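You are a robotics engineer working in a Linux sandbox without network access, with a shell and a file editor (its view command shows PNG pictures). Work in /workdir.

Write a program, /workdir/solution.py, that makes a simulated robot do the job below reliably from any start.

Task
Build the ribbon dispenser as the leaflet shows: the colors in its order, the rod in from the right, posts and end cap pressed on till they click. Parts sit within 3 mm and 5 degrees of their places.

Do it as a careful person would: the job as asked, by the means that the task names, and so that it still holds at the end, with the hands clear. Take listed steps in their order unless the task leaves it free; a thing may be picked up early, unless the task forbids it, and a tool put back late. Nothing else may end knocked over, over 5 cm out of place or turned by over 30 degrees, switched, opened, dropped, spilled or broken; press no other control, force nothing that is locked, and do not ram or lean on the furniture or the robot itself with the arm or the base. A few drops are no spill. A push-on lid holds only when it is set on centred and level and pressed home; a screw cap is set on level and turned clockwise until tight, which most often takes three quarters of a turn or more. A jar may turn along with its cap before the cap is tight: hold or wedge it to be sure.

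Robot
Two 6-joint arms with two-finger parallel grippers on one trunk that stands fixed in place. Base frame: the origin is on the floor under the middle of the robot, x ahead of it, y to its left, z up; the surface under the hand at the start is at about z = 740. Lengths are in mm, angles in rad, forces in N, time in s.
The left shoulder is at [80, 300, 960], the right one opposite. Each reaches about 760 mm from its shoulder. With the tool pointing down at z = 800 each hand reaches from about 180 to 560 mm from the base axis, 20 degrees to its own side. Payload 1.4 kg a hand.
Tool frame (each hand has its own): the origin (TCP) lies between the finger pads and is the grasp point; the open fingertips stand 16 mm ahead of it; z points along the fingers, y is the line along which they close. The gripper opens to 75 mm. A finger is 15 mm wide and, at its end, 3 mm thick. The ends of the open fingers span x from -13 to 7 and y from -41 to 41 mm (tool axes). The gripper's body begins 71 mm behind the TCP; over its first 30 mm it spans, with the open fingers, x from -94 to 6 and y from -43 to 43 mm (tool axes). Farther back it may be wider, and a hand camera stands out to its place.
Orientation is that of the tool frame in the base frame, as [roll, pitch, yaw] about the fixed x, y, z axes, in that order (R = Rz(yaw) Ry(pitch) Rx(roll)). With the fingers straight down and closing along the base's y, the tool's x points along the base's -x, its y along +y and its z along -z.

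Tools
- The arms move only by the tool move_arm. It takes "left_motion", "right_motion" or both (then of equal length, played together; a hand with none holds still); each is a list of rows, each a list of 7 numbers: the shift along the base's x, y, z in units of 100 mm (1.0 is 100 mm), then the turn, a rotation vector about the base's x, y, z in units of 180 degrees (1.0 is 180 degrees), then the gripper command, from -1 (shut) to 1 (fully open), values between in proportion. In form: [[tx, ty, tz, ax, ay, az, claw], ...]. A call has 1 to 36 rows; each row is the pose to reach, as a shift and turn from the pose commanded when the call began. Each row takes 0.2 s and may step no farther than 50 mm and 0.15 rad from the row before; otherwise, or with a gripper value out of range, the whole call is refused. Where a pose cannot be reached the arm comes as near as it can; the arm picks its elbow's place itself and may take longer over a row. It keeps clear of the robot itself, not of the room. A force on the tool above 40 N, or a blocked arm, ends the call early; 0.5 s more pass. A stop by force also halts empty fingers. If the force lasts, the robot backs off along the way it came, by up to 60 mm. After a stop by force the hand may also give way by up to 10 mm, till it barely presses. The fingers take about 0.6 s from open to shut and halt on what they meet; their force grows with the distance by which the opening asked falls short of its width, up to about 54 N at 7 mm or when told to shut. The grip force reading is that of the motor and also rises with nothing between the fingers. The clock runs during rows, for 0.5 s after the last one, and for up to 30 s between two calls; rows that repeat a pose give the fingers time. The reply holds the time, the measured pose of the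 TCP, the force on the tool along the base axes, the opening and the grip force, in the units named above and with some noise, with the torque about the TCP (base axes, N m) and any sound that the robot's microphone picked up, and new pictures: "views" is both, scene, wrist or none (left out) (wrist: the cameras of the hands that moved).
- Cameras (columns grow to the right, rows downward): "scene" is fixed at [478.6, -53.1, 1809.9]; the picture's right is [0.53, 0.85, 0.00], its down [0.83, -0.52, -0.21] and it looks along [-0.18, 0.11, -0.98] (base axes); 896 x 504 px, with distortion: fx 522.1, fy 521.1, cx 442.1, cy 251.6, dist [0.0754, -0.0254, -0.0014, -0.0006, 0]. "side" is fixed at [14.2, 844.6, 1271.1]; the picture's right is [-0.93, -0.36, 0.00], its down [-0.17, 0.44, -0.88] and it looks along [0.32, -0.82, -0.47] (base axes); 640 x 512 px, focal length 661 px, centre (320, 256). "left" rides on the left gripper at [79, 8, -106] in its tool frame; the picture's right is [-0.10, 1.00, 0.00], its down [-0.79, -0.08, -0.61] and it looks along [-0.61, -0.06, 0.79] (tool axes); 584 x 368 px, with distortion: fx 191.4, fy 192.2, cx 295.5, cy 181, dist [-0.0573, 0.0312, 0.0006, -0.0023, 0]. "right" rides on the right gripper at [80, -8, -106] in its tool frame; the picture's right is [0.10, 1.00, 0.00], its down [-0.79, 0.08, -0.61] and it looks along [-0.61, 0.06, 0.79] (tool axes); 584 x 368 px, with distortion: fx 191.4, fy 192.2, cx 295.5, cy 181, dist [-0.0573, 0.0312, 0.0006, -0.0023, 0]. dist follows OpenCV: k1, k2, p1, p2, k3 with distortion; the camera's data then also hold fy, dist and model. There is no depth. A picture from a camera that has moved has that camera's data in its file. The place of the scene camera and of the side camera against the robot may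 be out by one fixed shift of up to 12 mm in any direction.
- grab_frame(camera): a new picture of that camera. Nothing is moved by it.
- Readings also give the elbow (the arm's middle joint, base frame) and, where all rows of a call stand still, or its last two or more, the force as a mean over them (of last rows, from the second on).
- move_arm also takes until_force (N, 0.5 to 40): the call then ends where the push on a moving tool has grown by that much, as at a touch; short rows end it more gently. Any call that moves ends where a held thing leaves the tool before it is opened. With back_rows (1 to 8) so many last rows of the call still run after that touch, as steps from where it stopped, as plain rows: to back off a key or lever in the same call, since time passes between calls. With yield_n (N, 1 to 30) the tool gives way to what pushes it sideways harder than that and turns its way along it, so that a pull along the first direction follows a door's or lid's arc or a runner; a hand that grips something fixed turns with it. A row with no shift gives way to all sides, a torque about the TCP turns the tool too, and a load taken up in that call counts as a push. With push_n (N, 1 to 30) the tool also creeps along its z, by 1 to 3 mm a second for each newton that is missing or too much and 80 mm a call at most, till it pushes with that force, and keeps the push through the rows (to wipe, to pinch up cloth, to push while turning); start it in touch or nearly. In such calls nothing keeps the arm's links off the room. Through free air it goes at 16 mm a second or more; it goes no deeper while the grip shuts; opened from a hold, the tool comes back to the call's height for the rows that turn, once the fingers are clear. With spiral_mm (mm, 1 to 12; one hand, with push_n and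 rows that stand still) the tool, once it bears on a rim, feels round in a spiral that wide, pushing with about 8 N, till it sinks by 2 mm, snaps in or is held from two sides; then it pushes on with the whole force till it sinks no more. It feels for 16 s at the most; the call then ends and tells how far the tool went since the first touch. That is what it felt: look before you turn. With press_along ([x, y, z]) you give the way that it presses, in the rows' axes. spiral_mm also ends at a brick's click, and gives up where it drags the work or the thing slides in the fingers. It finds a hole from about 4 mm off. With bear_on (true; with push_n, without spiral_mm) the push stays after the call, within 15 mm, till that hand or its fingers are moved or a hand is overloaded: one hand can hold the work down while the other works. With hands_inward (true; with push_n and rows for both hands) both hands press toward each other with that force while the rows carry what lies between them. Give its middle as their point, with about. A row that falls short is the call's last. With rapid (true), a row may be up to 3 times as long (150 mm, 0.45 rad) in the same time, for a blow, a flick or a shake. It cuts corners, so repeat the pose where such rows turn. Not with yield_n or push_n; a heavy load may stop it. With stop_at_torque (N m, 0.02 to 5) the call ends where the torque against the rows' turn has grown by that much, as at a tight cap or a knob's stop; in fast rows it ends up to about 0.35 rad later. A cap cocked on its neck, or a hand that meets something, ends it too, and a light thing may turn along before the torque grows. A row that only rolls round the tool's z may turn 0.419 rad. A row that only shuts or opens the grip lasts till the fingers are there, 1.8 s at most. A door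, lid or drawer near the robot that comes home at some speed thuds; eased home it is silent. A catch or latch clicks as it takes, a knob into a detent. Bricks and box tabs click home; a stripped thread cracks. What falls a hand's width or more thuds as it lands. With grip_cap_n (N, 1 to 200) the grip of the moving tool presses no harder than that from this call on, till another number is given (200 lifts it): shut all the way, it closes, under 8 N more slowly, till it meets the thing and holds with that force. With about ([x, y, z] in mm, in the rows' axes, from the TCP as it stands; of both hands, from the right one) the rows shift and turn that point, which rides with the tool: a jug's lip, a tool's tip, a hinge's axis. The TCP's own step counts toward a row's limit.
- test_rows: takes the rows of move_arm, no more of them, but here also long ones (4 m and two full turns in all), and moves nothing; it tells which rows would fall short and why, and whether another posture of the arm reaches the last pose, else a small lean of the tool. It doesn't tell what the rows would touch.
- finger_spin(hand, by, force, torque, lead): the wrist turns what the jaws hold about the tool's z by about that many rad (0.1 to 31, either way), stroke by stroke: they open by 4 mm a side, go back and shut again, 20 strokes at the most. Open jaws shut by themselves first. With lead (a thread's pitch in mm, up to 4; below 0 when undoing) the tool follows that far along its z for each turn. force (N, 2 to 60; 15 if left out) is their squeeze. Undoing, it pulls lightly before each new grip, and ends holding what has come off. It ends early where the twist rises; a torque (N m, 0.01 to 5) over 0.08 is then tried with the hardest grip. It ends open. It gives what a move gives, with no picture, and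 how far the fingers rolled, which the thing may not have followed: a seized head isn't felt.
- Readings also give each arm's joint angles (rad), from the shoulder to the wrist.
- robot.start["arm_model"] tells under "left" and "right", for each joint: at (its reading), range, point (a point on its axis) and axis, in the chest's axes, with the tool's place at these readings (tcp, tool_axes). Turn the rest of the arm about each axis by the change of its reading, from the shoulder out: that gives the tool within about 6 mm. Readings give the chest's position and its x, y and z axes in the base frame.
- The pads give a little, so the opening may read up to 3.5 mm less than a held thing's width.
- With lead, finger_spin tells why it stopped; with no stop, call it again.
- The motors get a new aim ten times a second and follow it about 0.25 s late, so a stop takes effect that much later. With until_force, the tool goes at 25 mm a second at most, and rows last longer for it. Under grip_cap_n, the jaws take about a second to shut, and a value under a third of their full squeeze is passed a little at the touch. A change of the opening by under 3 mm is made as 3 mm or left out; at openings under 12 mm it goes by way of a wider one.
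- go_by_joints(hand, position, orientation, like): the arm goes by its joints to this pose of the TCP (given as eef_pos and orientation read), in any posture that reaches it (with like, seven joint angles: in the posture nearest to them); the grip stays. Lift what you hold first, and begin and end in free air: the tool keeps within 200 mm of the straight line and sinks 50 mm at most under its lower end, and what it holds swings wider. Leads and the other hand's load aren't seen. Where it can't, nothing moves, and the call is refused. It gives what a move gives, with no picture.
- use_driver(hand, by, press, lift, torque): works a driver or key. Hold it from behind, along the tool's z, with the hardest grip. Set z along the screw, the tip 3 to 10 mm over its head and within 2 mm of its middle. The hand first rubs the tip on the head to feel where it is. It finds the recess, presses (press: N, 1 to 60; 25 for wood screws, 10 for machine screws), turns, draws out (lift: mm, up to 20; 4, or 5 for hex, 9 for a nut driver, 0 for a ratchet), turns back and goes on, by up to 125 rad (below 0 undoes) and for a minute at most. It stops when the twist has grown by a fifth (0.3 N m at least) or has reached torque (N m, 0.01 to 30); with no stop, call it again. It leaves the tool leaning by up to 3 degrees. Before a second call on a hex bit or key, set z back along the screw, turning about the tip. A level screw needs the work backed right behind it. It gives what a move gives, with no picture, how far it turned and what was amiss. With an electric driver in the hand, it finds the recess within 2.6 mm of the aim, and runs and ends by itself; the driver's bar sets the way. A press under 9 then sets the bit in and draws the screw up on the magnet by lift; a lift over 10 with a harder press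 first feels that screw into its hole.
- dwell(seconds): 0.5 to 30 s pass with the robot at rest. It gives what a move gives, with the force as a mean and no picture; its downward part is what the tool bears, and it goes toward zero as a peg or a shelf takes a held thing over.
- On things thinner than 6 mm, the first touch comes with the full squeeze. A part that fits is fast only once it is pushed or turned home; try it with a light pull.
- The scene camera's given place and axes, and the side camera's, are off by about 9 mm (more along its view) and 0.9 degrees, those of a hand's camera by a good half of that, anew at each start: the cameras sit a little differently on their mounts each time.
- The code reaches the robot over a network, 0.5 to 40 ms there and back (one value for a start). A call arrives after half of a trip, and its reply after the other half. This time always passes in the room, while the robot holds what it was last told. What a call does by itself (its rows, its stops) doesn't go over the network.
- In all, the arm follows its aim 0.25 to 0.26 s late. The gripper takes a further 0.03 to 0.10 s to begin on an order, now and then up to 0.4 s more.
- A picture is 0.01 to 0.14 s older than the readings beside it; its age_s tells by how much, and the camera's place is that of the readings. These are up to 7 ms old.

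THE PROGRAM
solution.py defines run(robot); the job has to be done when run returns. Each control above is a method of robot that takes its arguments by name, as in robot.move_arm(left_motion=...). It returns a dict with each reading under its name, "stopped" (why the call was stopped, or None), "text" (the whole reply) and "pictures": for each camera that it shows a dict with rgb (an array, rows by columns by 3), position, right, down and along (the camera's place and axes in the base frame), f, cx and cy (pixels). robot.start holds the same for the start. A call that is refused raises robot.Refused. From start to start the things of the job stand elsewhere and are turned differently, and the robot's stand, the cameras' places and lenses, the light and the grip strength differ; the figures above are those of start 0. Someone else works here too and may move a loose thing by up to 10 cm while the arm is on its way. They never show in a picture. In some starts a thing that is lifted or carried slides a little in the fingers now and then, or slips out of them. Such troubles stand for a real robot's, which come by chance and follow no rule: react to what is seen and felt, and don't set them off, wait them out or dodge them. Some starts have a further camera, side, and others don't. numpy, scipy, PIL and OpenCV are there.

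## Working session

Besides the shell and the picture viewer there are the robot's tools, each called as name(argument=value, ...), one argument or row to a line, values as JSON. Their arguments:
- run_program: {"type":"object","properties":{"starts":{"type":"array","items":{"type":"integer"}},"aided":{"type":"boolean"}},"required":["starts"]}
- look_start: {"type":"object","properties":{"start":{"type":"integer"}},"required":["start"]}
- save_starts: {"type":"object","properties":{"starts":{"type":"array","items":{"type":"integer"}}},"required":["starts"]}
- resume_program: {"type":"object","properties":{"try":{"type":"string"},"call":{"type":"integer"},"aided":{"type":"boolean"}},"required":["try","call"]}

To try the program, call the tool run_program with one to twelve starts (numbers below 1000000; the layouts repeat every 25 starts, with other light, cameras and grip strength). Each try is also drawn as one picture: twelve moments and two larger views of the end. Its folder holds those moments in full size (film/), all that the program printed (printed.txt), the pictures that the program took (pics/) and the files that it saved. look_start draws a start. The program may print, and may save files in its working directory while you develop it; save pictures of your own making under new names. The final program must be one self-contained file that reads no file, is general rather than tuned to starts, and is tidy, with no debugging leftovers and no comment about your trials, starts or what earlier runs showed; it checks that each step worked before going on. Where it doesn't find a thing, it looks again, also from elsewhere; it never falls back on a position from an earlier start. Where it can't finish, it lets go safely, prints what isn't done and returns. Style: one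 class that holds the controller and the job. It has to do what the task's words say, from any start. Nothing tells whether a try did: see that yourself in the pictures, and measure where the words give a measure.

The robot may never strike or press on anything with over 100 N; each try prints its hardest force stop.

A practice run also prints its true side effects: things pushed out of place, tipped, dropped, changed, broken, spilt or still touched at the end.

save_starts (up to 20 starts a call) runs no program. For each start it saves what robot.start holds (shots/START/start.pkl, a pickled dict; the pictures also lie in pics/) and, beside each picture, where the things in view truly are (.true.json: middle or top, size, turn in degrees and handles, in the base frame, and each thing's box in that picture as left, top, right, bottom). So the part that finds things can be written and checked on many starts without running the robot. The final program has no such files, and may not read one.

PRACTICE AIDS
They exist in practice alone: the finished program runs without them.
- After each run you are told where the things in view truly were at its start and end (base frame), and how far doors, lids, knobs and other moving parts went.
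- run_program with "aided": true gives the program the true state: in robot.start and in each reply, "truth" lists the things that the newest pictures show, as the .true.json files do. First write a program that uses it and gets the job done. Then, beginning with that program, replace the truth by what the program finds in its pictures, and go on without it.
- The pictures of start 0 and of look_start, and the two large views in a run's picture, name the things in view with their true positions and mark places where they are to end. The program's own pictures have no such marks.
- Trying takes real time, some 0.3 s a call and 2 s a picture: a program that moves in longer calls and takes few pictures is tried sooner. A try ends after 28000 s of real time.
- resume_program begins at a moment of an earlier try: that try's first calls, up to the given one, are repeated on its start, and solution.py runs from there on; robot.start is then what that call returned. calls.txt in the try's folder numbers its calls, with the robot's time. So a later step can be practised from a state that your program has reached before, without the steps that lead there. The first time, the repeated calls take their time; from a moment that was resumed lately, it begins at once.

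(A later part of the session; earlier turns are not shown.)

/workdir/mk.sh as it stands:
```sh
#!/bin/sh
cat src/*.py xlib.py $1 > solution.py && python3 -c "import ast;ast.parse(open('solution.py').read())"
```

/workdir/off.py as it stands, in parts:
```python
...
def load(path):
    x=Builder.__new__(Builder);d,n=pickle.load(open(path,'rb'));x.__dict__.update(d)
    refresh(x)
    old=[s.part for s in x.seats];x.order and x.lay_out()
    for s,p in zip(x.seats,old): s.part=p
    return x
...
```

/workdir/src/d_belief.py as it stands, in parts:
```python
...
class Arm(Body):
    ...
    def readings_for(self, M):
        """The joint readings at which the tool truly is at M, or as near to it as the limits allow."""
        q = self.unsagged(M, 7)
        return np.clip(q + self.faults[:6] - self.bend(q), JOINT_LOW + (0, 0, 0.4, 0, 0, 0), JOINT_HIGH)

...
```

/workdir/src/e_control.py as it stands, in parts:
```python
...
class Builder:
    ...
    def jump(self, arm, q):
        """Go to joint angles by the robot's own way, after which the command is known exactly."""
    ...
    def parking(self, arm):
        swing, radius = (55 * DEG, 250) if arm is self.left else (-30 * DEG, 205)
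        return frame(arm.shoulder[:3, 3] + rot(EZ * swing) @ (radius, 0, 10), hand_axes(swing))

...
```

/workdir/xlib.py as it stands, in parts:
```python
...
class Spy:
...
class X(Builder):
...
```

```bash
cd /workdir; sed -n 451,495p runs/038_start65/log.txt | grep -v vantage | cut -c1-200; echo ...; sed -n 596,760p runs/038_start65/log.txt | grep -v -E "vantage|misfit" | cut -c1-200; tail -1 runs/038_start65/log.txt
```

```text
396 765s fit rod
396 765s prepare rod rod
    v98 find1 rod False [532.3 -85.7 764.4] z [0.0, -0.01, 1.0] x [0.31, -0.95, -0.01] 0.7s [147, 144, 0] [242, 30]
    v98 r [rod] rod 9 base9 bar8 end 9 post9 rod8 rod7 
  plan -> (right <105 -3 10|yaw -180 lean 29 side -20> 22 <391 43 806|yaw 94 lean 30 side 0> None) 0.4s
398 767s take right rod <105 -3 10|yaw -180 lean 29 side -20> 22 16
    v99 r [rod] rod 9 base6 spoo8 rod5 rod5 purp4 yell3 bar8 gree2 end 10 post8 divi6 divi2 divi2 divi3 
    shut 20.4 50.0
    v100 r [base,rod] rod 9 base7 base7 end 9 purp2 bar9 post10 divi8 
414 790s insert right rod <391 43 806|yaw 94 lean 30 side 0>
      off 216.3 [ 0.  -9.3 -4. ] F [-0.1 -0.1 -0.9]
    v101 r [base,rod] rod 9 base7 base7 spoo8 end 9 purp4 bar9 post9 post10 divi9 
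    v102 l [base,rod] base9 rod 9 spoo8 purp8 yell7 gree7 pink7 rod9 post9 bar8 divi9 post9 divi9 divi9 divi9 end 9 divi9 
    v103 r [base,rod] rod 9 base8 base8 spoo7 end 9 purp2 bar9 post9 post9 divi9 
    v104 l [base,rod] base9 rod 9 spoo8 purp8 yell7 gree7 pink7 rod8 post8 bar8 divi8 post9 divi10 divi9 divi9 end 9 divi9 
      off 196.0 [ 0.  -0.1 -1. ] F [ 0.4 -0.3 -0.5]
      off 180.5 [ 0.  -0.6 -0.4] F [-0.7 -1.  -0.9]
422 802s park left
      off 138.3 [ 0.  -0.9 -1.3] F [-0.3 -0.4 -0.1]
      off 98.8 [ 0.  -1.1  0.4] F [-0.7 -0.8 -0.8]
      off 56.5 [ 0.  -0.5  1.9] F [-0.9 -0.4  0.1]
      off 18.7 [ 0.  -0.8 -0.6] F [ 0.  -0.6 -0.3]
      off 32.4 [ 0.  -0.2 -0.5] F [-0.2  0.  -0.6]
      off 19.1 [ 0.  -1.4 -1. ] F [-0.3 -0.6 -0.1]
      off 32.1 [0.  2.5 0.2] F [ 0.9  0.8 -0.7]
      off 33.1 [ 0.  -1.2 -1.6] F [ 0.1  0.8 -1. ]
      off 19.1 [ 0.  -1.2 -0.9] F [-1.5 -1.4 -1.2]
      off 32.3 [0.  1.6 0.6] F [ 0.5  0.5 -0.8]
      off 33.3 [ 0.  -0.2 -1.7] F [-0.9  0.2  0. ]
      off 18.3 [ 0.  -1.5 -1.6] F [ 0.1 -0.2 -0.3]
      off 32.4 [0.  0.4 0. ] F [0.3 0.4 0. ]
      off 33.0 [ 0.  -1.  -1.9] F [ 0.2 -0.1 -0.9]
      off 17.4 [ 0.  -1.2 -1.5] F [ 0.7 -0.3 -1. ]
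      off 32.3 [ 0.  -1.   0.5] F [ 0.9  0.4 -0.4]
      off 32.1 [ 0.  -1.7 -0.6] F [ 0.3 -0.3 -0.3]
      off 16.0 [ 0.  -1.8 -1. ] F [-0.1 -0.6 -0.2]
      off 31.8 [0.  0.  1.5] F [ 1.5  1.7 -1.4]
      off 18.5 [0.  0.  0.3] F [-0.5 -1.6 -0.6]
      off 30.8 [0.  1.3 1. ] F [ 0.8  1.5 -0.8]
      off 30.7 [ 0.   0.6 -0.1] F [-0.8  0.3 -0.1]
      off 13.7 [ 0.  -0.7 -0.7] F [-1.  -0.7 -0.4]
      off 2.7 [ 0.  -0.3  0.8] F [-0.3  0.  -0.3]
...
       [('r', [322.7, 55.7, 781.0], [-0.5, 0.5, 12.0], [0.06, -0.08, 0.0])]
       [('r', [323.6, 56.8, 783.1], [-0.8, 0.0, 2.2], [0.07, -0.05, 0.02])]
584 1091s fit bar
584 1091s prepare bar bar
  plan -> (right <2 0 7|yaw 180 lean 20 side 0> 18 <315 140 798|yaw 94 lean 20 side 0> None) 0.1s
584 1091s take right bar <2 0 7|yaw 180 lean 20 side 0> 18 16
    v126 r [bar] rod 8 base7 bar9 rod5 divi9 
    shut 17.0 49.2
   ! 596 stopped in row 5 (right hand): the held thing left the tool; the commanded pose is now the measured one
HALT stopped in row 5 (right hand): the held thing left the tool; the commanded pose is now the measured one
599 1110s fit bar
    v127 r [] rod 9 base9 divi9 divi10 
    v127 find1 bar True [ 436.4 -115.7  757. ] z [0.94, 0.33, 0.01] x [-0.33, 0.94, -0.01] 0.2s [113, 30, 0] []
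601 1112s pinpoint bar
    v128 r [] rod 9 base9 purp4 rod5 divi8 
603 1115s park right
    v129 l [] rod 9 base9 
606 1127s park left
    v130 r [] rod 9 base8 spoo7 purp7 yell7 gree3 rod4 divi7 divi8 
    v130 find3 bar True [ 436.5 -115.9  756.5] z [0.94, 0.33, 0.07] x [-0.33, 0.94, -0.0] 0.9s [584, 582, 562] [40, 90]
609 1137s prepare bar bar
  meeting -> (5.9 <334 12 853|yaw -162 lean -1 side 16> <-30 0 -13|yaw 0 lean -180 side 0> 18) 0.6s
  meeting -> (5.5 <270 120 875|yaw -161 lean -152 side 11> <-28 0 10|yaw 180 lean 10 side 0> 18) 0.5s
  meeting -> (6.8 <263 -83 860|yaw -161 lean 151 side 11> <-32 0 12|yaw 180 lean -10 side 0> 18) 0.5s
  meeting -> (6.2 <349 53 907|yaw -168 lean -171 side 17> <-28 0 10|yaw 180 lean 10 side 0> 18) 0.6s
  meeting -> (5.6 <383 49 862|yaw -169 lean -169 side 16> <-28 0 10|yaw 180 lean 10 side 0> 18) 0.5s
  plan -> (right <1 10 0|yaw -180 lean 170 side -90> 9 None None) 2.9s
609 1137s take right bar <1 10 0|yaw -180 lean 170 side -90> 9 16
    v131 r [bar] rod 9 spoo8 bar9 
HALT the hand does not get to the bar
615 1151s fit bar
615 1151s pinpoint bar
    v132 r [] base8 rod 9 spoo7 purp7 yell6 gree6 rod4 pink6 divi9 divi5 divi4 post8 divi7 
618 1157s park right
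    v133 l [] rod 9 
621 1168s park left
    v134 r [] rod 9 base8 purp7 rod6 divi9 divi8 
    v134 find3 bar True [ 431.3 -118.2  756.7] z [0.94, 0.33, 0.02] x [-0.33, 0.94, -0.0] 1.1s [544, 520, 507] [40, 90]
624 1179s prepare bar bar
  meeting -> (5.8 <333 -25 910|yaw -163 lean -168 side 24> <31 0 10|yaw 0 lean -10 side 0> 18) 0.4s
  meeting -> (5.9 <320 103 859|yaw -164 lean 1 side 9> <28 0 -10|yaw -180 lean -170 side 0> 18) 0.4s
  meeting -> (6.8 <312 86 865|yaw 170 lean 3 side 13> <30 0 -11|yaw -180 lean -180 side 0> 18) 0.4s
  meeting -> (5.8 <395 102 900|yaw -178 lean 6 side 15> <28 0 -10|yaw -180 lean -170 side 0> 18) 0.4s
  meeting -> (6.9 <277 44 897|yaw -152 lean -177 side 23> <-31 0 10|yaw 180 lean -10 side 0> 18) 0.3s
  meeting -> (6.0 <423 72 958|yaw 94 lean 167 side -4> <31 0 10|yaw 0 lean -10 side 0> 18) 0.4s
  meeting -> (5.7 <269 101 892|yaw -129 lean 17 side 13> <31 0 -10|yaw -180 lean 170 side 0> 18) 0.3s
  plan -> (right <0 11 0|yaw 0 lean -180 side 90> 9 None None) 3.0s
624 1179s take right bar <0 11 0|yaw 0 lean -180 side 90> 9 16
    v135 r [bar] rod 9 bar8 bar7 
    shut 8.1 49.8
629 1192s hand_over right bar
629 1192s park left
    v136 r [bar] rod 9 bar9 
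  meeting -> (5.8 <289 -88 883|yaw -167 lean -177 side 8> <31 0 10|yaw 0 lean -10 side 0> 18) 0.4s
    v137 r [bar] base9 spoo7 rod 9 bar9 purp7 yell7 gree6 rod5 pink4 post9 divi9 divi6 divi5 post8 divi6 divi6 
    v138 l [bar] rod 9 base9 bar7 bar7 post9 divi8 
    v139 l [bar] rod 9 base9 bar7 bar7 post9 divi6 
    shut 17.0 50.1
    v140 r [bar] rod 9 base8 spoo5 purp8 bar9 yell5 gree4 pink3 rod5 post9 divi7 divi5 divi5 post8 divi6 divi5 
641 1218s park right
    v141 l [base,bar] base6 base6 rod 9 gree8 yell7 purp8 rod10 pink9 bar8 divi9 divi9 divi8 divi8 
644 1228s insert left bar <317 110 801|yaw -85 lean -9 side 0>
      off 25.6 [-1.2  0.6  0. ] F [0.1 0.5 0.6]
    v142 find1 base False [363.2 146.7 740.1] z [-0.0, -0.0, 1.0] x [0.08, -1.0, -0.0] 3.7s [0] [372]
    v142 l [base,bar] base1 base2 rod 9 bar8 MISSED base
HALT the base is not where it was
649 1237s fit bar
HALT the base is nowhere to be seen
650 1260s fit bar
HALT the base is nowhere to be seen
651 1281s put_aside left
651 1281s set_down left <501 248 757|yaw 96 lean -8 side 1> <504 215 744|yaw -83 lean -180 side 0> False
    v143 l [bar] spoo9 bar10 
    v144 find1 bar False [503.  214.3 744.6] z [-0.01, 0.01, 1.0] x [-0.11, 0.99, -0.01] 0.2s [344, 101] [439, 30]
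    v144 l [bar] spoo9 bar9 
658 1297s fit bar
    v145 find1 base True [363.4 146.2 740.1] z [-0.0, -0.0, 1.0] x [0.08, -1.0, -0.0] 4.6s [1435, 0] [1321]
    v145 l [base] spoo9 rod 9 base8 purp8 yell8 gree8 pink7 rod5 post8 divi7 bar10 divi9 divi9 post10 divi9 divi8 
660 1301s prepare bar bar
  plan -> (left <0 0 13|yaw 180 lean 0 side 0> 18 <315 142 803|yaw -85 lean 0 side 0> None) 0.0s
660 1301s take left bar <0 0 13|yaw 180 lean 0 side 0> 18 16
    v146 l [bar] base7 rod 9 pink7 gree5 yell3 bar9 end 7 divi9 divi9 divi9 
    shut 16.6 49.7
    v147 find1 base False [363.2 146.1 740.1] z [-0.0, -0.0, 1.0] x [0.08, -1.0, -0.0] 3.9s [0] [344]
    v147 l [base,bar] base2 base1 rod 9 bar7 bar7 MISSED base
HALT the base is not where it was
669 1327s fit bar
HALT the base is nowhere to be seen
670 1349s fit bar
    v148 find1 base False [363.  146.1 740.1] z [-0.0, -0.0, 1.0] x [0.08, -1.0, -0.0] 6.6s [1473, 0] [1575]
    v148 r [base] spoo8 rod 10 base6 base6 purp7 yell6 rod5 gree4 pink5 divi9 divi7 bar9 divi5 divi2 divi4 
    v149 l [base,bar] base5 base6 rod 9 pink8 gree7 yell6 purp7 bar8 divi9 divi9 divi7 divi9 divi8 
674 1374s insert left bar <315 141 804|yaw -85 lean 0 side 0>
      off 26.1 [-0.8  0.5  0. ] F [-0.6  0.  -1. ]
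    v150 l [base,bar] base7 base7 rod 9 pink9 gree7 yell6 purp7 bar8 divi8 divi9 divi6 divi10 divi8 
      off 13.7 [0.8 0.3 0. ] F [ 0.   0.  -0.1]
      off 3.9 [-0.5 -0.4  0. ] F [ 0.5  0.2 -0.2]
      off 0.1 [-0.3 -0.1  0. ] F [-0.1  0.   1.8]
    v151 l [base,bar] base7 base7 rod 9 pink8 gree8 yell6 purp7 bar8 bar8 divi9 divi9 divi7 divi10 divi8 
681 1381s inspect
    v152 l [base,divi,divi,divi,divi,divi,pink,gree,yell,purp,rod,end ,post,post,bar] base8 base8 rod 9 pink8 gree8 gree7 yell6 yell7 purp7 purp7 bar5 bar5 end 9 post8 divi9 divi7 divi7 divi7 divi7 di
683 1383s park left
    v153 r [base,divi,divi,divi,divi,divi,pink,gree,yell,purp,rod,end ,post,post,bar] base9 spoo8 purp7 purp8 yell7 yell8 rod6 rod6 gree8 gree8 pink8 pink8 bar8 bar8 post8 divi9 divi9 divi9 divi9 divi
686 1392s push_rod_home
686 1392s take right rod <106 -1 4|yaw -180 lean 59 side -20> 22.0 13
    v154 r [rod] base8 spoo8 purp8 rod6 rod7 bar9 post10 divi9 
    shut 20.4 49.6
       [('r', [392.0, 40.2, 799.0], [0.8, -1.1, -0.3], [-0.16, 0.0, -0.03])]
       [('r', [390.7, 43.6, 800.7], [1.1, -1.6, -1.7], [-0.15, 0.01, -0.09])]
       [('r', [391.3, 42.7, 799.9], [1.0, 0.6, -0.7], [-0.06, 0.04, -0.04])]
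696 1408s park left
END 14 154 pictures, cpu 263 odd [34, 23]
```

```bash
cd /workdir; cat src/d_belief.py; cat off.py
```

```text
# ---------------------------------------------------------------- where things are

FEW_EDGES = 5


class Arm(Body):
    """A hand. Its frame follows from the motors' readings and the arm's faults, which the pictures tell.

    The faults: six joint offsets, six joint sags per N m, the mount's shift and turn, and a rest in the tool's axes.
    """

    USUAL = np.r_[np.array([0, 5, -1, 8, 0, 0, 0, 0.7, 0.4, 8.7, 15, 0]) / 1000, 0, 0, 0, 0, -0.0142, 0, np.zeros(6)]
    REST = sigma(0.42, 0.09)
    SPREAD = np.r_[np.array([6, 9, 9, 48, 22, 28, 0.01, 0.5, 0.8, 3, 3, 0.01]) / 1000, sigma(1.3, (0.15, 0.25, 0.03)), REST]
    BACKLASH = np.array([2.1, 0.3, 0.1, 0.5, 0.5, 0.6]) / 1000

    def __init__(self, name, side):
        super().__init__(name, palm_shape())
        self.side, self.shoulder = side, frame((60.0, 300.0 * side, 960.0))
        self.fingers = [Body("finger", finger_shape(s), parent=self) for s in (-1, 1)]
        self.camera = Body(name, parent=self)
        self.faults, self.slack = self.USUAL.copy(), np.zeros(6)
        self.q = joints(side, frame((430.0, 320.0 * side, 850.0), TOOL_DOWN))
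        middle, points, axes = chain(side, self.q)
        self.levers = np.cross(axes, middle[:3, 3] - points).T
        self.faults[12:15] = middle[:3, 3] - self.tool(self.q)[:3, 3]
        self.local = self.tool(self.q)
        self.usual, self.spread = self.faults.copy(), self.prior()
        self.width, self.opening, self.views = 75.0, 75.0, 0
        self.held, self.seat, self.grasp, self.mishaps = None, None, 0.0, 0
        self.command, self.heading, self.astray = self.q, np.zeros(6), False
        self.aim, self.load = self.q, np.zeros(6)
        self.droop, self.friction = np.zeros(6), np.array([3, 10, 5, 3, 4, 5]) / 1000

    def prior(self):
        """The faults' covariance: together they leave the TCP nearly right in the middle of the work space."""
        tie = np.eye(24)
        tie[12:15] -= (adjoint(frame(-self.place)) @ self.twists())[:3]
        tie[12:15, 12:15], tie[12:15, 18:] = np.eye(3), 0
        return tie @ np.diag(self.SPREAD ** 2) @ tie.T

    def oddness(self):
        """How unlikely the faults are that the arm is thought to have; about 20 is to be expected."""
        return (self.faults - self.usual) @ np.linalg.solve(self.spread, self.faults - self.usual)

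    def bend(self, q):
        """By how much the joints truly differ from the readings q."""
        return self.faults[:6] + self.faults[6:12] * gravity_torques(self.side, q) - self.BACKLASH * self.slack

    def mount(self):
        return self.shoulder @ nudge(self.faults[12:18]) @ inv(self.shoulder)

    def shortfall(self, q):
        """The readings make up for the joints' offsets by a shift that fades as the arm stretches. Gives what is lost of it."""
        shift, fold = -self.levers @ self.faults[:6], q[..., 2] - ELBOW_STRAIGHT
        swing, lean = q[..., 0], q[..., 1] + fold / 2
        outward = np.sin(lean) * (np.cos(swing) * shift[0] + np.sin(swing) * shift[1]) + np.cos(lean) * shift[2]
        return 1.25 * np.clip(1 - 22 * fold / (np.abs(outward) + 1e-6), 0, 1)[..., None] * shift

    def tool(self, q):
        return shifted(self.mount() @ chain(self.side, q + self.bend(q))[0] @ nudge(self.faults[18:]), -self.shortfall(q))

    def unsagged(self, frames, rounds):
        """The joint readings for one tool frame or an array of them, apart from the joints' sag."""
        frames, lost = inv(self.mount()) @ frames @ inv(nudge(self.faults[18:])), 0
        for _ in range(rounds):
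            q = joints(self.side, shifted(frames, lost)) - self.faults[:6]
            lost = self.shortfall(q)
            if not lost.any():
                break
        return q

    def readings_for(self, M):
        """The joint readings at which the tool truly is at M, or as near to it as the limits allow."""
        q = self.unsagged(M, 7)
        return np.clip(q + self.faults[:6] - self.bend(q), JOINT_LOW + (0, 0, 0.4, 0, 0, 0), JOINT_HIGH)

    def room(self, frames):
        """For an array of tool frames: the angle left to the nearest limit. Below 0 a frame is out of reach."""
        q = self.unsagged(frames, 3)
        return np.minimum(np.minimum(q - JOINT_LOW, JOINT_HIGH - q).min(-1), (q[..., 2] - ELBOW_STRAIGHT - 0.35) / 2)

    def twists(self):
        _, points, axes = chain(self.side, self.q + self.bend(self.q))
        turns = adjoint(self.mount()) @ np.vstack([np.cross(points, axes).T, axes.T])
        return np.hstack([turns, turns * gravity_torques(self.side, self.q), adjoint(self.shoulder), adjoint(self.local)])

    def correct(self, d):
        self.faults += d
        self.local = self.tool(self.q)

    def yielding(self, q, wrench):
        """By how much the command has to lead the joints q for the TCP to give a force (N) and a torque (N m)."""
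        M, points, axes = chain(self.side, q)
        torques = np.cross(axes, M[:3, 3] - points) @ wrench[:3] / 1000 + axes @ wrench[3:]
        return torques * (1 / JOINT_STIFFNESS + self.faults[6:12])

    def balls(self, q):
        """The arm at readings q as balls: rows of x, y, z and radius."""
        M, points, axes = chain(self.side, q)
        links = np.concatenate([np.linspace(a, b, 5) for a, b in zip(points[1:4], points[2:5])] + [[points[4] + 55 * axes[4]]])
        return np.r_[np.c_[links, np.full(len(links), 48.0)], np.c_[apply(M, HAND_BALLS[:, :3]), HAND_BALLS[:, 3]]]

    def set_width(self, width):
        self.width = width
        for finger, s in zip(self.fingers, (-1, 1)):
            finger.local = frame((0, s * width / 2, 0))


class Belief:
    """An extended Kalman filter over the frames of bodies, fed by the edges that pictures show."""

    def __init__(self):
        self.cov, self.bodies = np.zeros((0, 0)), []
        self.random = np.random.default_rng(0)

    def add(self, body, cov):
        n = len(self.cov)
        body.state = slice(n, n + len(cov))
        self.cov = np.pad(self.cov, (0, len(cov)))
        self.cov[n:, n:] = cov
        self.bodies.append(body)

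    def put(self, body, pose, parent=None):
        """Forget where the body was: it is now just at `pose`, and rides on `parent`."""
        if body.state is None:
            self.add(body, np.zeros((6, 6)))
        body.parent, body.local = parent, pose if parent is None else inv(parent.pose) @ pose
        self.cov[body.state], self.cov[:, body.state] = 0, 0

    def forget(self, arm):
        """Start afresh on an arm's faults and its camera's mount."""
        arm.correct(arm.usual - arm.faults)
        self.cov[arm.state], self.cov[:, arm.state] = 0, 0
        self.cov[arm.state, arm.state], arm.views = arm.spread, 0
        self.loosen(arm.camera, sigma((4.5, 4.5, 8), 0.4))

    def loosen(self, body, spread):
        """Add to the doubt about a body's frame: six standard deviations, or a matrix whose columns are such motions."""
        spread = np.diag(spread) if spread.ndim == 1 else spread
        self.cov[body.state, body.state][-6:, -6:] += spread @ spread.T

    def copy(self):
        return self.cov.copy(), [(b, b.parent, b.local, b.faults.copy() if isinstance(b, Arm) else None) for b in self.bodies]

    def restore(self, copy):
        self.cov = copy[0].copy()
        for body, body.parent, body.local, faults in copy[1]:
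            if faults is not None:
                body.faults = faults.copy()

    def moved(self, arm, q):
        """An arm has new readings; the part of its error that no fault explains is partly a new one."""
        keep = np.exp(-np.abs(q - arm.q).sum() / 0.6)
        rest = slice(arm.state.stop - 6, arm.state.stop)
        self.cov[rest] *= keep
        self.cov[:, rest] *= keep
        self.loosen(arm, arm.REST * np.sqrt(1 - keep ** 2) * (1 + np.linalg.norm(arm.shortfall(q)) / 3))
        arm.faults[18:] *= keep
        arm.slack = np.clip(arm.slack + (q - arm.q) / 0.003, -1, 1)
        arm.q = q
        arm.local = arm.tool(q)

    def motion(self, body, against):
        """How the unknowns move a body against another, in the body's axes."""
        T = np.zeros((6, len(self.cov)))
        for sign, end in ((1, body), (-1, against)):
            for link in end.line():
                if link.state is not None:
                    T[:, link.state] += sign * link.twists()
        return adjoint(inv(body.pose)) @ T

    def doubt(self, body, against):
        H = self.motion(body, against)
        return np.sqrt(np.diag(H @ self.cov @ H.T))

    def fuse(self, body, camera, local):
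        """Take in that a body's frame in a camera's is `local`, unless that is too unlikely. Gives whether it was taken in."""
        before, total = self.copy(), np.zeros(len(self.cov))
        for _ in range(3):
            H = self.motion(body, camera)
            miss, S = gap(body.pose, camera.pose @ local) + H @ total, H @ self.cov @ H.T + np.diag(sigma(1.5, 0.4) ** 2)
            gain = self.cov @ H.T @ np.linalg.inv(S)
            total += self.correct(gain @ miss - total)
        if likely := miss @ np.linalg.solve(S, miss) < 25:
            self.cov -= gain @ S @ gain.T
        else:
            self.restore(before)
        return likely

    def correct(self, step):
        for body in self.bodies:
            body.correct(step[body.state])
        return step

    def see(self, picture, bodies, scene, least=0.5, limit=30.0):
        """Fit bodies to a picture, within `limit` pixels. Gives the share of their edges that was found, and how many show.

        A fit with a share below `least` is taken back.
        """
        before, total = None, np.zeros(len(self.cov))
        for _ in range(5):
            edges = Edges(picture, bodies, scene)
            if edges.trust.sum() < FEW_EDGES:
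                share = 0.0
                break
            before = before or self.copy()
            J, H, noise = self.linearise(edges, bodies)
            S, mean = H @ self.cov @ H.T + noise, -H @ total
            reach = min(2 + 2.5 * np.sqrt(np.percentile(np.sum(J @ S * J, 1), 80)), limit)
            edges.search(reach)
            z, info, pull, share = self.best_fit(edges, J, S, mean, reach)
            gain = self.cov @ H.T @ np.linalg.inv(np.eye(len(S)) + info @ S)
            total += self.correct(gain @ (pull - info @ mean) - total)
            shift = np.sqrt(np.mean((J @ z) ** 2))
            if shift < 0.7 and reach < 8:
                break
            limit = min(3 + shift / 3, 7.0, limit)
        if share >= least:
            self.cov -= gain @ info @ (H @ self.cov)
            self.cov = (self.cov + self.cov.T) / 2
        elif before:
            self.restore(before)
        return share, edges.trust.sum()

    def confirm(self, picture, part, scene, slack, least=0.5):
        """As `see`, for a part that may have shifted by `slack` since it was last seen; that takes a share above `least`."""
        before = self.copy()
        near = self.see(picture, [part], scene)
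        if near[0] > 0.8 or near[1] < FEW_EDGES:
            return near
        after = self.copy()
        self.restore(before)
        self.loosen(part, slack)
        far = self.see(picture, [part], scene)
        if far[0] > max(0.4 + 0.6 * near[0], least):
            return far
        self.restore(after)
        return near

    def linearise(self, edges, bodies):
        """Per body seven numbers: its motion against the camera, and how much fatter than its shape it looks.

        J takes them to the edge points' moves, H takes the unknowns to them, and `noise` is what this view adds.
        The rims of a plate that is seen edge-on tell nothing of its motion in its own plane.
        """
        camera, J, H, noise = edges.picture.camera, np.zeros((len(edges.point), 7 * len(bodies))), [], []
        for k, body in enumerate(bodies):
            own, M = edges.body == k, inv(camera.pose) @ body.pose
            point, normal = edges.point[own], edges.normal[own]
            seen = apply(M, point)
            slope = np.stack([np.sum((edges.picture.pixels(seen + 0.01 * M[:3, i]) - edges.pixel[own]) * normal, 1) / 0.01
                              for i in range(3)], 1)
            if body.plate:
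                slope[np.abs(unit(slope)[:, 0]) > 0.97, 1:] = 0
            J[own, 7 * k:7 * k + 7] = np.c_[slope, np.cross(point, slope), edges.outward[own]]
            H += [self.motion(body, camera), np.zeros((1, len(self.cov)))]
            blur, size = 0.08 + 0.15 * np.linalg.norm(M[:3, 3]) / edges.picture.focal[0] + body.glare, max(s.radius for s in body.solids)
            depth = np.r_[inv(M)[:3, 3] * body.glare / size, np.zeros(4)]
            noise.append(np.diag([blur] * 3 + [blur / size] * 3 + [0.25]) ** 2 + np.outer(depth, depth))
        return J, np.vstack(H), block_diag(*noise)

    def best_fit(self, edges, J, S, mean, reach):
        """The likeliest motion z of the bodies, with the information that the edges give and the share of them found."""
        firm, weight = np.linalg.inv(S), edges.trust
        begins, first = [np.zeros(len(S))], reach / 2
        if reach > 7:
            first = max(reach / 5, 1.5)
            draws = self.random.standard_normal((400, len(S))) @ np.linalg.cholesky(S).T
            few = self.random.permutation(len(J))[:120]
            miss = (edges.offset[few] - (draws @ J[few].T)[..., None]) / first
            merit = (edges.worth[few] * np.exp(-0.5 * miss ** 2)).max(2) @ weight[few]
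            begins += list(draws[np.argsort(-merit)[:8]])
        fits = []
        for z in begins:
            for width in np.geomspace(first, 0.8, 7):
                offset, suit = edges.match(J @ z, width)
                firmness = weight * suit / (0.75 * width) ** 2
                info, pull = J.T @ (J * firmness[:, None]), J.T @ (firmness * offset)
                z = np.linalg.solve(info + firm, pull + firm @ mean)
            found = edges.match(J @ z, 1.0)[1] @ weight
            fits.append((found - 0.25 * (z - mean) @ firm @ (z - mean), z, info, pull, found / weight.sum()))
        return max(fits, key=lambda fit: fit[0])[1:]
"""offline: load a state pickle with the current code"""
import sys,types,pickle,os,glob,time
code=''.join(open(f).read() for f in sorted(glob.glob('/workdir/src/*.py')))
m=types.ModuleType('<run_path>');exec(compile(code,'all.py','exec'),m.__dict__);sys.modules['<run_path>']=m
open('/workdir/all.py','w').write(code)
globals().update({k:v for k,v in m.__dict__.items() if not k.startswith('__')})
np.set_printoptions(precision=2,suppress=True,linewidth=170)
def nm(o):
    return '<%d %d %d|yaw %d lean %d side %d>'%(*o[:3,3],np.arctan2(-o[0,1],o[1,1])/DEG,np.arctan2(-o[2,0],-o[2,2])/DEG,np.arcsin(np.clip(o[2,1],-1,1))/DEG)
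_x=open('/workdir/xlib.py').read();exec(_x[_x.index('def refresh'):_x.index('def run(')])
def load(path):
    x=Builder.__new__(Builder);d,n=pickle.load(open(path,'rb'));x.__dict__.update(d)
    refresh(x)
    old=[s.part for s in x.seats];x.order and x.lay_out()
    for s,p in zip(x.seats,old): s.part=p
    return x
import json
def pic(path,camera=None,hands=()):
    d=json.load(open(path+'.json'));d['rgb']=cv2.imread(path+'.png')[...,::-1];return Picture(d,camera,hands)
def nominal_mount(run,arm):
    """camera pose in the read tool frame"""
    import glob
    d=pickle.load(open('/workdir/shots/%d/start.pkl'%int(run.split('start')[1]),'rb'))
    T=frame(d[arm.name+'_eef_pos'],Rotation.from_euler('xyz',d[arm.name+'_orientation']).as_matrix())
    return inv(T)@Picture(d['pictures'][arm.name]).pose
def pose_arm(x,run,arm,p):
    x.belief.moved(arm,joints(arm.side,p.pose@inv(nominal_mount(run,arm))))
def d6(d): return np.r_[d[:3],d[3:]/DEG]
def overlay(x,pic,out,k=2,bodies=None):
    sc=x.scene(pic);E=Edges(pic,bodies or [b for b in sc if b.state is not None and b not in x.arms and b is not x.leaflet],sc);E.search(3)
    im=cv2.resize(pic.rgb[...,::-1].astype(np.uint8),None,fx=k,fy=k,interpolation=cv2.INTER_CUBIC)
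    o,s=E.match(np.zeros(len(E.pixel)),1.0)
    for p,ss in zip(E.pixel,s):
        q=(p+.5)*k-.5
        cv2.circle(im,tuple(np.round(q*16).astype(int)),14,(0,255,0) if ss>.5 else (0,200,255) if ss>.15 else (0,0,255),-1,cv2.LINE_AA,4)
    cv2.imwrite(out,im)
class Fake:
    def __init__(s,n): s.start=pickle.load(open('/workdir/shots/%d/start.pkl'%n,'rb'))
def snap(run,n,x=None):
    """builder as it was just after picture n was taken; picture; focus; truth"""
    f=open(f'/workdir/runs/{run}/snap{n:03d}.pkl','rb');L,cam,d,truth,_=pickle.load(f)
    try: focus=pickle.load(f)
    except EOFError: focus=[]
    if x is None:
        r=Fake(int(run.split('start')[1])%25)
        if 'side' not in [b[0] for b in L['bodies']]: r.start['pictures'].pop('side',None)
        else: r.start['pictures'].setdefault('side',r.start['pictures']['scene'])
        x=Builder(r)
    B=x.belief
    if len(L['bodies'])>len(B.bodies): B.put(x.leaflet,np.eye(4))
    B.cov=L['cov'].copy()
    for b,(name,state,par,local,v) in zip(B.bodies,L['bodies']):
        assert b.name==name,(b.name,name);b.parent=None if par is None else B.bodies[par];b.local=local;b.__dict__.update({k:(w.copy() if isinstance(w,np.ndarray) else w) for k,w in v.items()})
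    for a,h in zip(x.arms,L['held']): a.held=None if h is None else x.parts[h];a.set_width(a.width)
    x.order,x.edge,x.wall=L['order'],L['edge'],L['wall']
    if L['seated']:
        x.lay_out()
        for s,k in zip(x.seats,L['seated']): s.part=None if k is None else x.parts[k]
    d=dict(d);d['rgb']=cv2.imdecode(d['rgb'],1);c=(x.cameras|{a.name:a.camera for a in x.arms})[cam]
    return x,Picture(d,c,x.hands),[x.parts[k] for k in focus],truth
```

```bash
cd /workdir; cat > t62.py <<'E'
from off import *
for f in sorted(glob.glob(f'runs/{sys.argv[1]}/state*.pkl')):
    x=load(f)
    print(f[-8:-4],*[f"{a.name[0]} droop {np.round(a.droop*1000).astype(int)} fr {np.round(a.friction*1000).astype(int)} cmd-q {np.round((a.command-a.q)*1000).astype(int)}" for a in x.arms])
E
python3 t62.py 038_start65; echo; python3 t62.py 038_start66 | sed -n '1~3p'
```

```text
0000 l droop [0 0 0 0 0 0] fr [ 3 10  5  3  4  5] cmd-q [-989  588 -327 -256   -7 -988] r droop [0 0 0 0 0 0] fr [ 3 10  5  3  4  5] cmd-q [ 104  498 -236 -275    7  102]
0001 l droop [0 0 0 0 0 0] fr [ 3 10  5  3  4  5] cmd-q [-6  5 -6  1  6 -8] r droop [0 0 0 0 0 0] fr [ 3 10  5  3  4  5] cmd-q [ 104  500 -237 -274    8  102]
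0002 l droop [0 0 0 0 0 0] fr [ 3 10  5  3  4  5] cmd-q [-5  5 -6  1  5 -8] r droop [0 0 0 0 0 0] fr [ 3 10  5  3  4  5] cmd-q [-3 -6  6  3  5  5]
0012 l droop [ 0  1 -4  1  0  0] fr [ 3 11  6  3  4  5] cmd-q [ -4 -10   1   1   4   6] r droop [-1  1  0 -2 -1  0] fr [ 4 11  6  3  4  4] cmd-q [ -8 -10  10   1  -8   2]
0047 l droop [ 0  2 -3  0  0  0] fr [ 3 11  8  4  4  5] cmd-q [ -1 -15  -8  10  -1   2] r droop [-1  1  0 -2 -1  0] fr [ 4 11  6  3  4  4] cmd-q [ -8 -10  10   1  -8   2]
0063 l droop [ 0 -3  2 -2  1  1] fr [ 3 11  7  3  4  4] cmd-q [ -2 -11  -6   2   2  -3] r droop [-1  1  0 -2 -1  0] fr [ 4 11  6  3  4  4] cmd-q [ -8 -10  10   1  -8   2]
0079 l droop [ 0 -3  3 -3  2  0] fr [ 2 11  6  3  3  3] cmd-q [  2  -6 -20  11   2   3] r droop [-1  1  0 -2 -1  0] fr [ 4 11  6  3  4  4] cmd-q [ -8 -10  10   1  -8   2]
0100 l droop [ 0  0 -4  2  2  1] fr [ 2 12  6  2  3  4] cmd-q [  4  -9 -16   8  -1   5] r droop [-1  1  0 -2 -1  0] fr [ 4 11  6  3  4  4] cmd-q [ -8 -10  10   1  -8   2]
0159 l droop [ 2 -1  1  0  0  1] fr [ 3 12  6  5  4  5] cmd-q [  9 -13   1   2   5  -1] r droop [ 2 -6  9 -2 -5  7] fr [5 8 6 4 4 7] cmd-q [  5 -17  -8  11  -4  15]
0175 l droop [ 3 -3  1 -1  0  2] fr [ 3 11  8  6  4  5] cmd-q [  5  -9 -13   5   1   1] r droop [-1 -8  9  0 -5  6] fr [6 9 6 4 4 8] cmd-q [-13 -22  15   8  -2  -4]
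0195 l droop [-3 -4  2 -2  1 -2] fr [ 2 12  7  4  4  4] cmd-q [  3 -13  -9   9  -5   7] r droop [-1 -8  9  0 -5  6] fr [6 9 6 4 4 8] cmd-q [-13 -22  15   8  -2  -4]
0213 l droop [-1  0 -2  3  0  0] fr [ 2 11  5  4  3  3] cmd-q [  1 -18  -4   5  -2   4] r droop [-1 -8  9  0 -5  6] fr [6 9 6 4 4 8] cmd-q [-13 -22  15   8  -2  -4]
0230 l droop [-3 -1 -2  2  0 -2] fr [ 1 11  5  5  3  2] cmd-q [  1 -11 -15   4   0   0] r droop [-1 -8  9  0 -5  6] fr [6 9 6 4 4 8] cmd-q [-13 -22  15   8  -2  -4]
0247 l droop [-1 -2  0  1  0 -1] fr [ 1 11  5  7  3  3] cmd-q [  1 -14 -11   8   1   3] r droop [-1 -8  9  0 -5  6] fr [6 9 6 4 4 8] cmd-q [-13 -22  15   8  -2  -4]

0000 l droop [0 0 0 0 0 0] fr [ 3 10  5  3  4  5] cmd-q [ 291  452  -31 -419    8  290] r droop [0 0 0 0 0 0] fr [ 3 10  5  3  4  5] cmd-q [-621  310   10 -317   -8 -619]
0012 l droop [ 2 -1  2 -2  0  1] fr [ 2 10  3  2  4  5] cmd-q [ 3  4  8 -6 -6 -2] r droop [-1  1 -2  1  0  0] fr [ 3 11  8  3  5  5] cmd-q [ -4 -11  12   4   7  -5]
0073 l droop [-1  0  0 -1  1  1] fr [ 2 11  5  4  3  5] cmd-q [ -3 -16  -4   2  -1   2] r droop [-2  4 -4  1  1 -1] fr [ 3 10  8  4  3  6] cmd-q [ -6  -2   2   6   2 -11]
0129 l droop [ 1 -1  5 -6  1  2] fr [ 3 12  7  5  6  6] cmd-q [  1 -12 -18  14   5   0] r droop [-2  4 -4  1  1 -1] fr [ 3 10  8  4  3  6] cmd-q [ -6  -2   2   6   2 -11]
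0178 l droop [ 0 -1 -2 -1  0  0] fr [ 1 13  6  4  5  5] cmd-q [  1 -16  -9   3  -1   0] r droop [-2  4 -4  1  1 -1] fr [ 3 10  8  4  3  6] cmd-q [ -6  -2   2   6   2 -11]
0220 l droop [-1  1 -1 -3  2  0] fr [ 1 12  6  3  7  4] cmd-q [ 1 -5  8 -2 -6  3] r droop [ 0 -1 -1 -1 -1  0] fr [3 9 8 4 6 5] cmd-q [-1  6 -6  0  4  5]
```

```bash
cd /workdir; cat > x14.py <<'E'


def run(robot):
    x=X(Spy(robot))
    for a in x.arms: x.jump(a,a.readings_for(x.parking(a)))
    def trip(tag):
        out=[]
        for h in('right','left'):
            r=robot.move_arm(views='none',**{h+'_motion':[[0,0,z,0,0,0,1] for z in(-.2,-.4,-.4,-.2,0,0)]});out.append(r[h+'_eef_pos'])
        print(tag,*out)
    trip('first');trip('again')
    robot.dwell(seconds=0.5);trip('dwell');trip('again')
    robot.grab_frame(camera='left');trip('grab')
    x.jump(x.left,x.left.command);trip('jump left');trip('again')
    r=robot.move_arm(views='none',until_force=0.5,left_motion=[[0,0,z,0,0,0,1] for z in(-.2,-.4,-.2,0,.2,0)]);print(r['stopped']);trip('until');trip('again')
    try: robot.move_arm(views='none',left_motion=[[0,0,3,0,0,0,1]])
    except robot.Refused as e: print('refused')
    trip('refused')
    r=robot.move_arm(views='none',left_motion=[[.4*k,0,0.1*k,0,0,0,1] for k in list(range(1,14))+list(range(13,-1,-1))]);print(r['stopped'],[l for l in r['text'].split('\n') if 'reach' in l]);trip('reach')
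E
./mk.sh x14.py; rm -f tmp/a.png; python3 - <<'E'
import cv2,numpy as np
cv2.imwrite('tmp/a.png',np.vstack([cv2.imread(f'runs/038_start65/v{n}.jpg') for n in(142,147)]))
E
```

```text
(no output)
```

run_program(
  starts=[65],
)

```text
start 65: the program ran to its end; ended at 45 s after 30 calls; force stops 0; side effects: none; picture: runs/041_start65/film.png
truly, at the start (base frame, mm): dispenser base middle [414.0, 189.0, 758.0], turned 26.0 degrees; white divider middle [350.0, 543.0, 779.0], turned -74.0 degrees; white divider middle [363.0, 499.0, 779.0], turned -74.0 degrees; white divider middle [376.0, 454.0, 779.0], turned -74.0 degrees; white divider middle [388.0, 410.0, 779.0], turned -74.0 degrees; white divider middle [401.0, 366.0, 779.0], turned -74.0 degrees; pink ribbon spool middle [496.0, 456.0, 776.0], turned 16.0 degrees; green ribbon spool middle [513.0, 394.0, 776.0], turned 16.0 degrees; yellow ribbon spool middle [460.0, 579.0, 776.0], turned 16.0 degrees; purple ribbon spool middle [478.0, 517.0, 776.0], turned 16.0 degrees; spool rod middle [535.0, -89.0, 764.0], turned -162.0 degrees; dark guide bar middle [473.0, -108.0, 760.0], turned -72.0 degrees; rod end cap middle [424.0, -203.0, 759.0], turned 18.0 degrees; brass guide post middle [400.0, -38.0, 756.0], turned -95.0 degrees; brass guide post middle [432.0, -93.0, 756.0], turned 48.0 degrees; spool board middle [428.0, 470.0, 750.0], turned -74.0 degrees
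truly, at the end (base frame, mm): dispenser base middle [414.0, 189.0, 758.0], turned 26.0 degrees; white divider middle [350.0, 543.0, 779.0], turned -74.0 degrees; white divider middle [363.0, 499.0, 779.0], turned -74.0 degrees; white divider middle [376.0, 454.0, 779.0], turned -74.0 degrees; white divider middle [388.0, 410.0, 779.0], turned -74.0 degrees; white divider middle [401.0, 366.0, 779.0], turned -74.0 degrees; pink ribbon spool middle [496.0, 456.0, 776.0], turned 16.0 degrees; green ribbon spool middle [513.0, 394.0, 776.0], turned 16.0 degrees; yellow ribbon spool middle [460.0, 579.0, 776.0], turned 16.0 degrees; purple ribbon spool middle [478.0, 517.0, 776.0], turned 16.0 degrees; spool rod middle [535.0, -89.0, 764.0], turned -162.0 degrees; dark guide bar middle [473.0, -108.0, 760.0], turned -72.0 degrees; rod end cap middle [424.0, -203.0, 759.0], turned 18.0 degrees; brass guide post middle [400.0, -38.0, 756.0], turned -95.0 degrees; brass guide post middle [432.0, -93.0, 756.0], turned 48.0 degrees; spool board middle [428.0, 470.0, 750.0], turned -74.0 degrees
first [236.3, -403.8, 965.8] [202.1, 507.0, 967.0]
again [237.2, -404.6, 963.9] [202.4, 507.4, 967.0]
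dwell [235.5, -403.7, 966.0] [201.5, 505.5, 967.4]
again [234.5, -403.1, 966.1] [202.2, 504.7, 967.3]
grab [236.1, -402.3, 964.9] [203.0, 506.0, 968.2]
jump left [235.4, -403.5, 967.9] [202.7, 505.7, 966.3]
again [235.8, -402.7, 967.0] [202.3, 504.5, 967.2]
stopped in row 1 (left hand): the force on the tool changed by as much as was asked; the commanded pose now lies on the row's line, as far along as the tool got
until [236.3, -403.1, 963.2] [200.8, 504.8, 964.8]
again [234.8, -402.6, 961.7] [201.3, 504.2, 962.8]
refused
refused [236.1, -402.2, 963.3] [201.1, 504.3, 963.9]
None ['left hand out of reach, approached as far as the arm can: row 4 (row 4: joint 4 at its end (1 is at the shoulder); short by 17.0 mm and 0.0 rad)']
reach [235.8, -402.4, 963.0] [345.7, 505.3, 1006.6]
```

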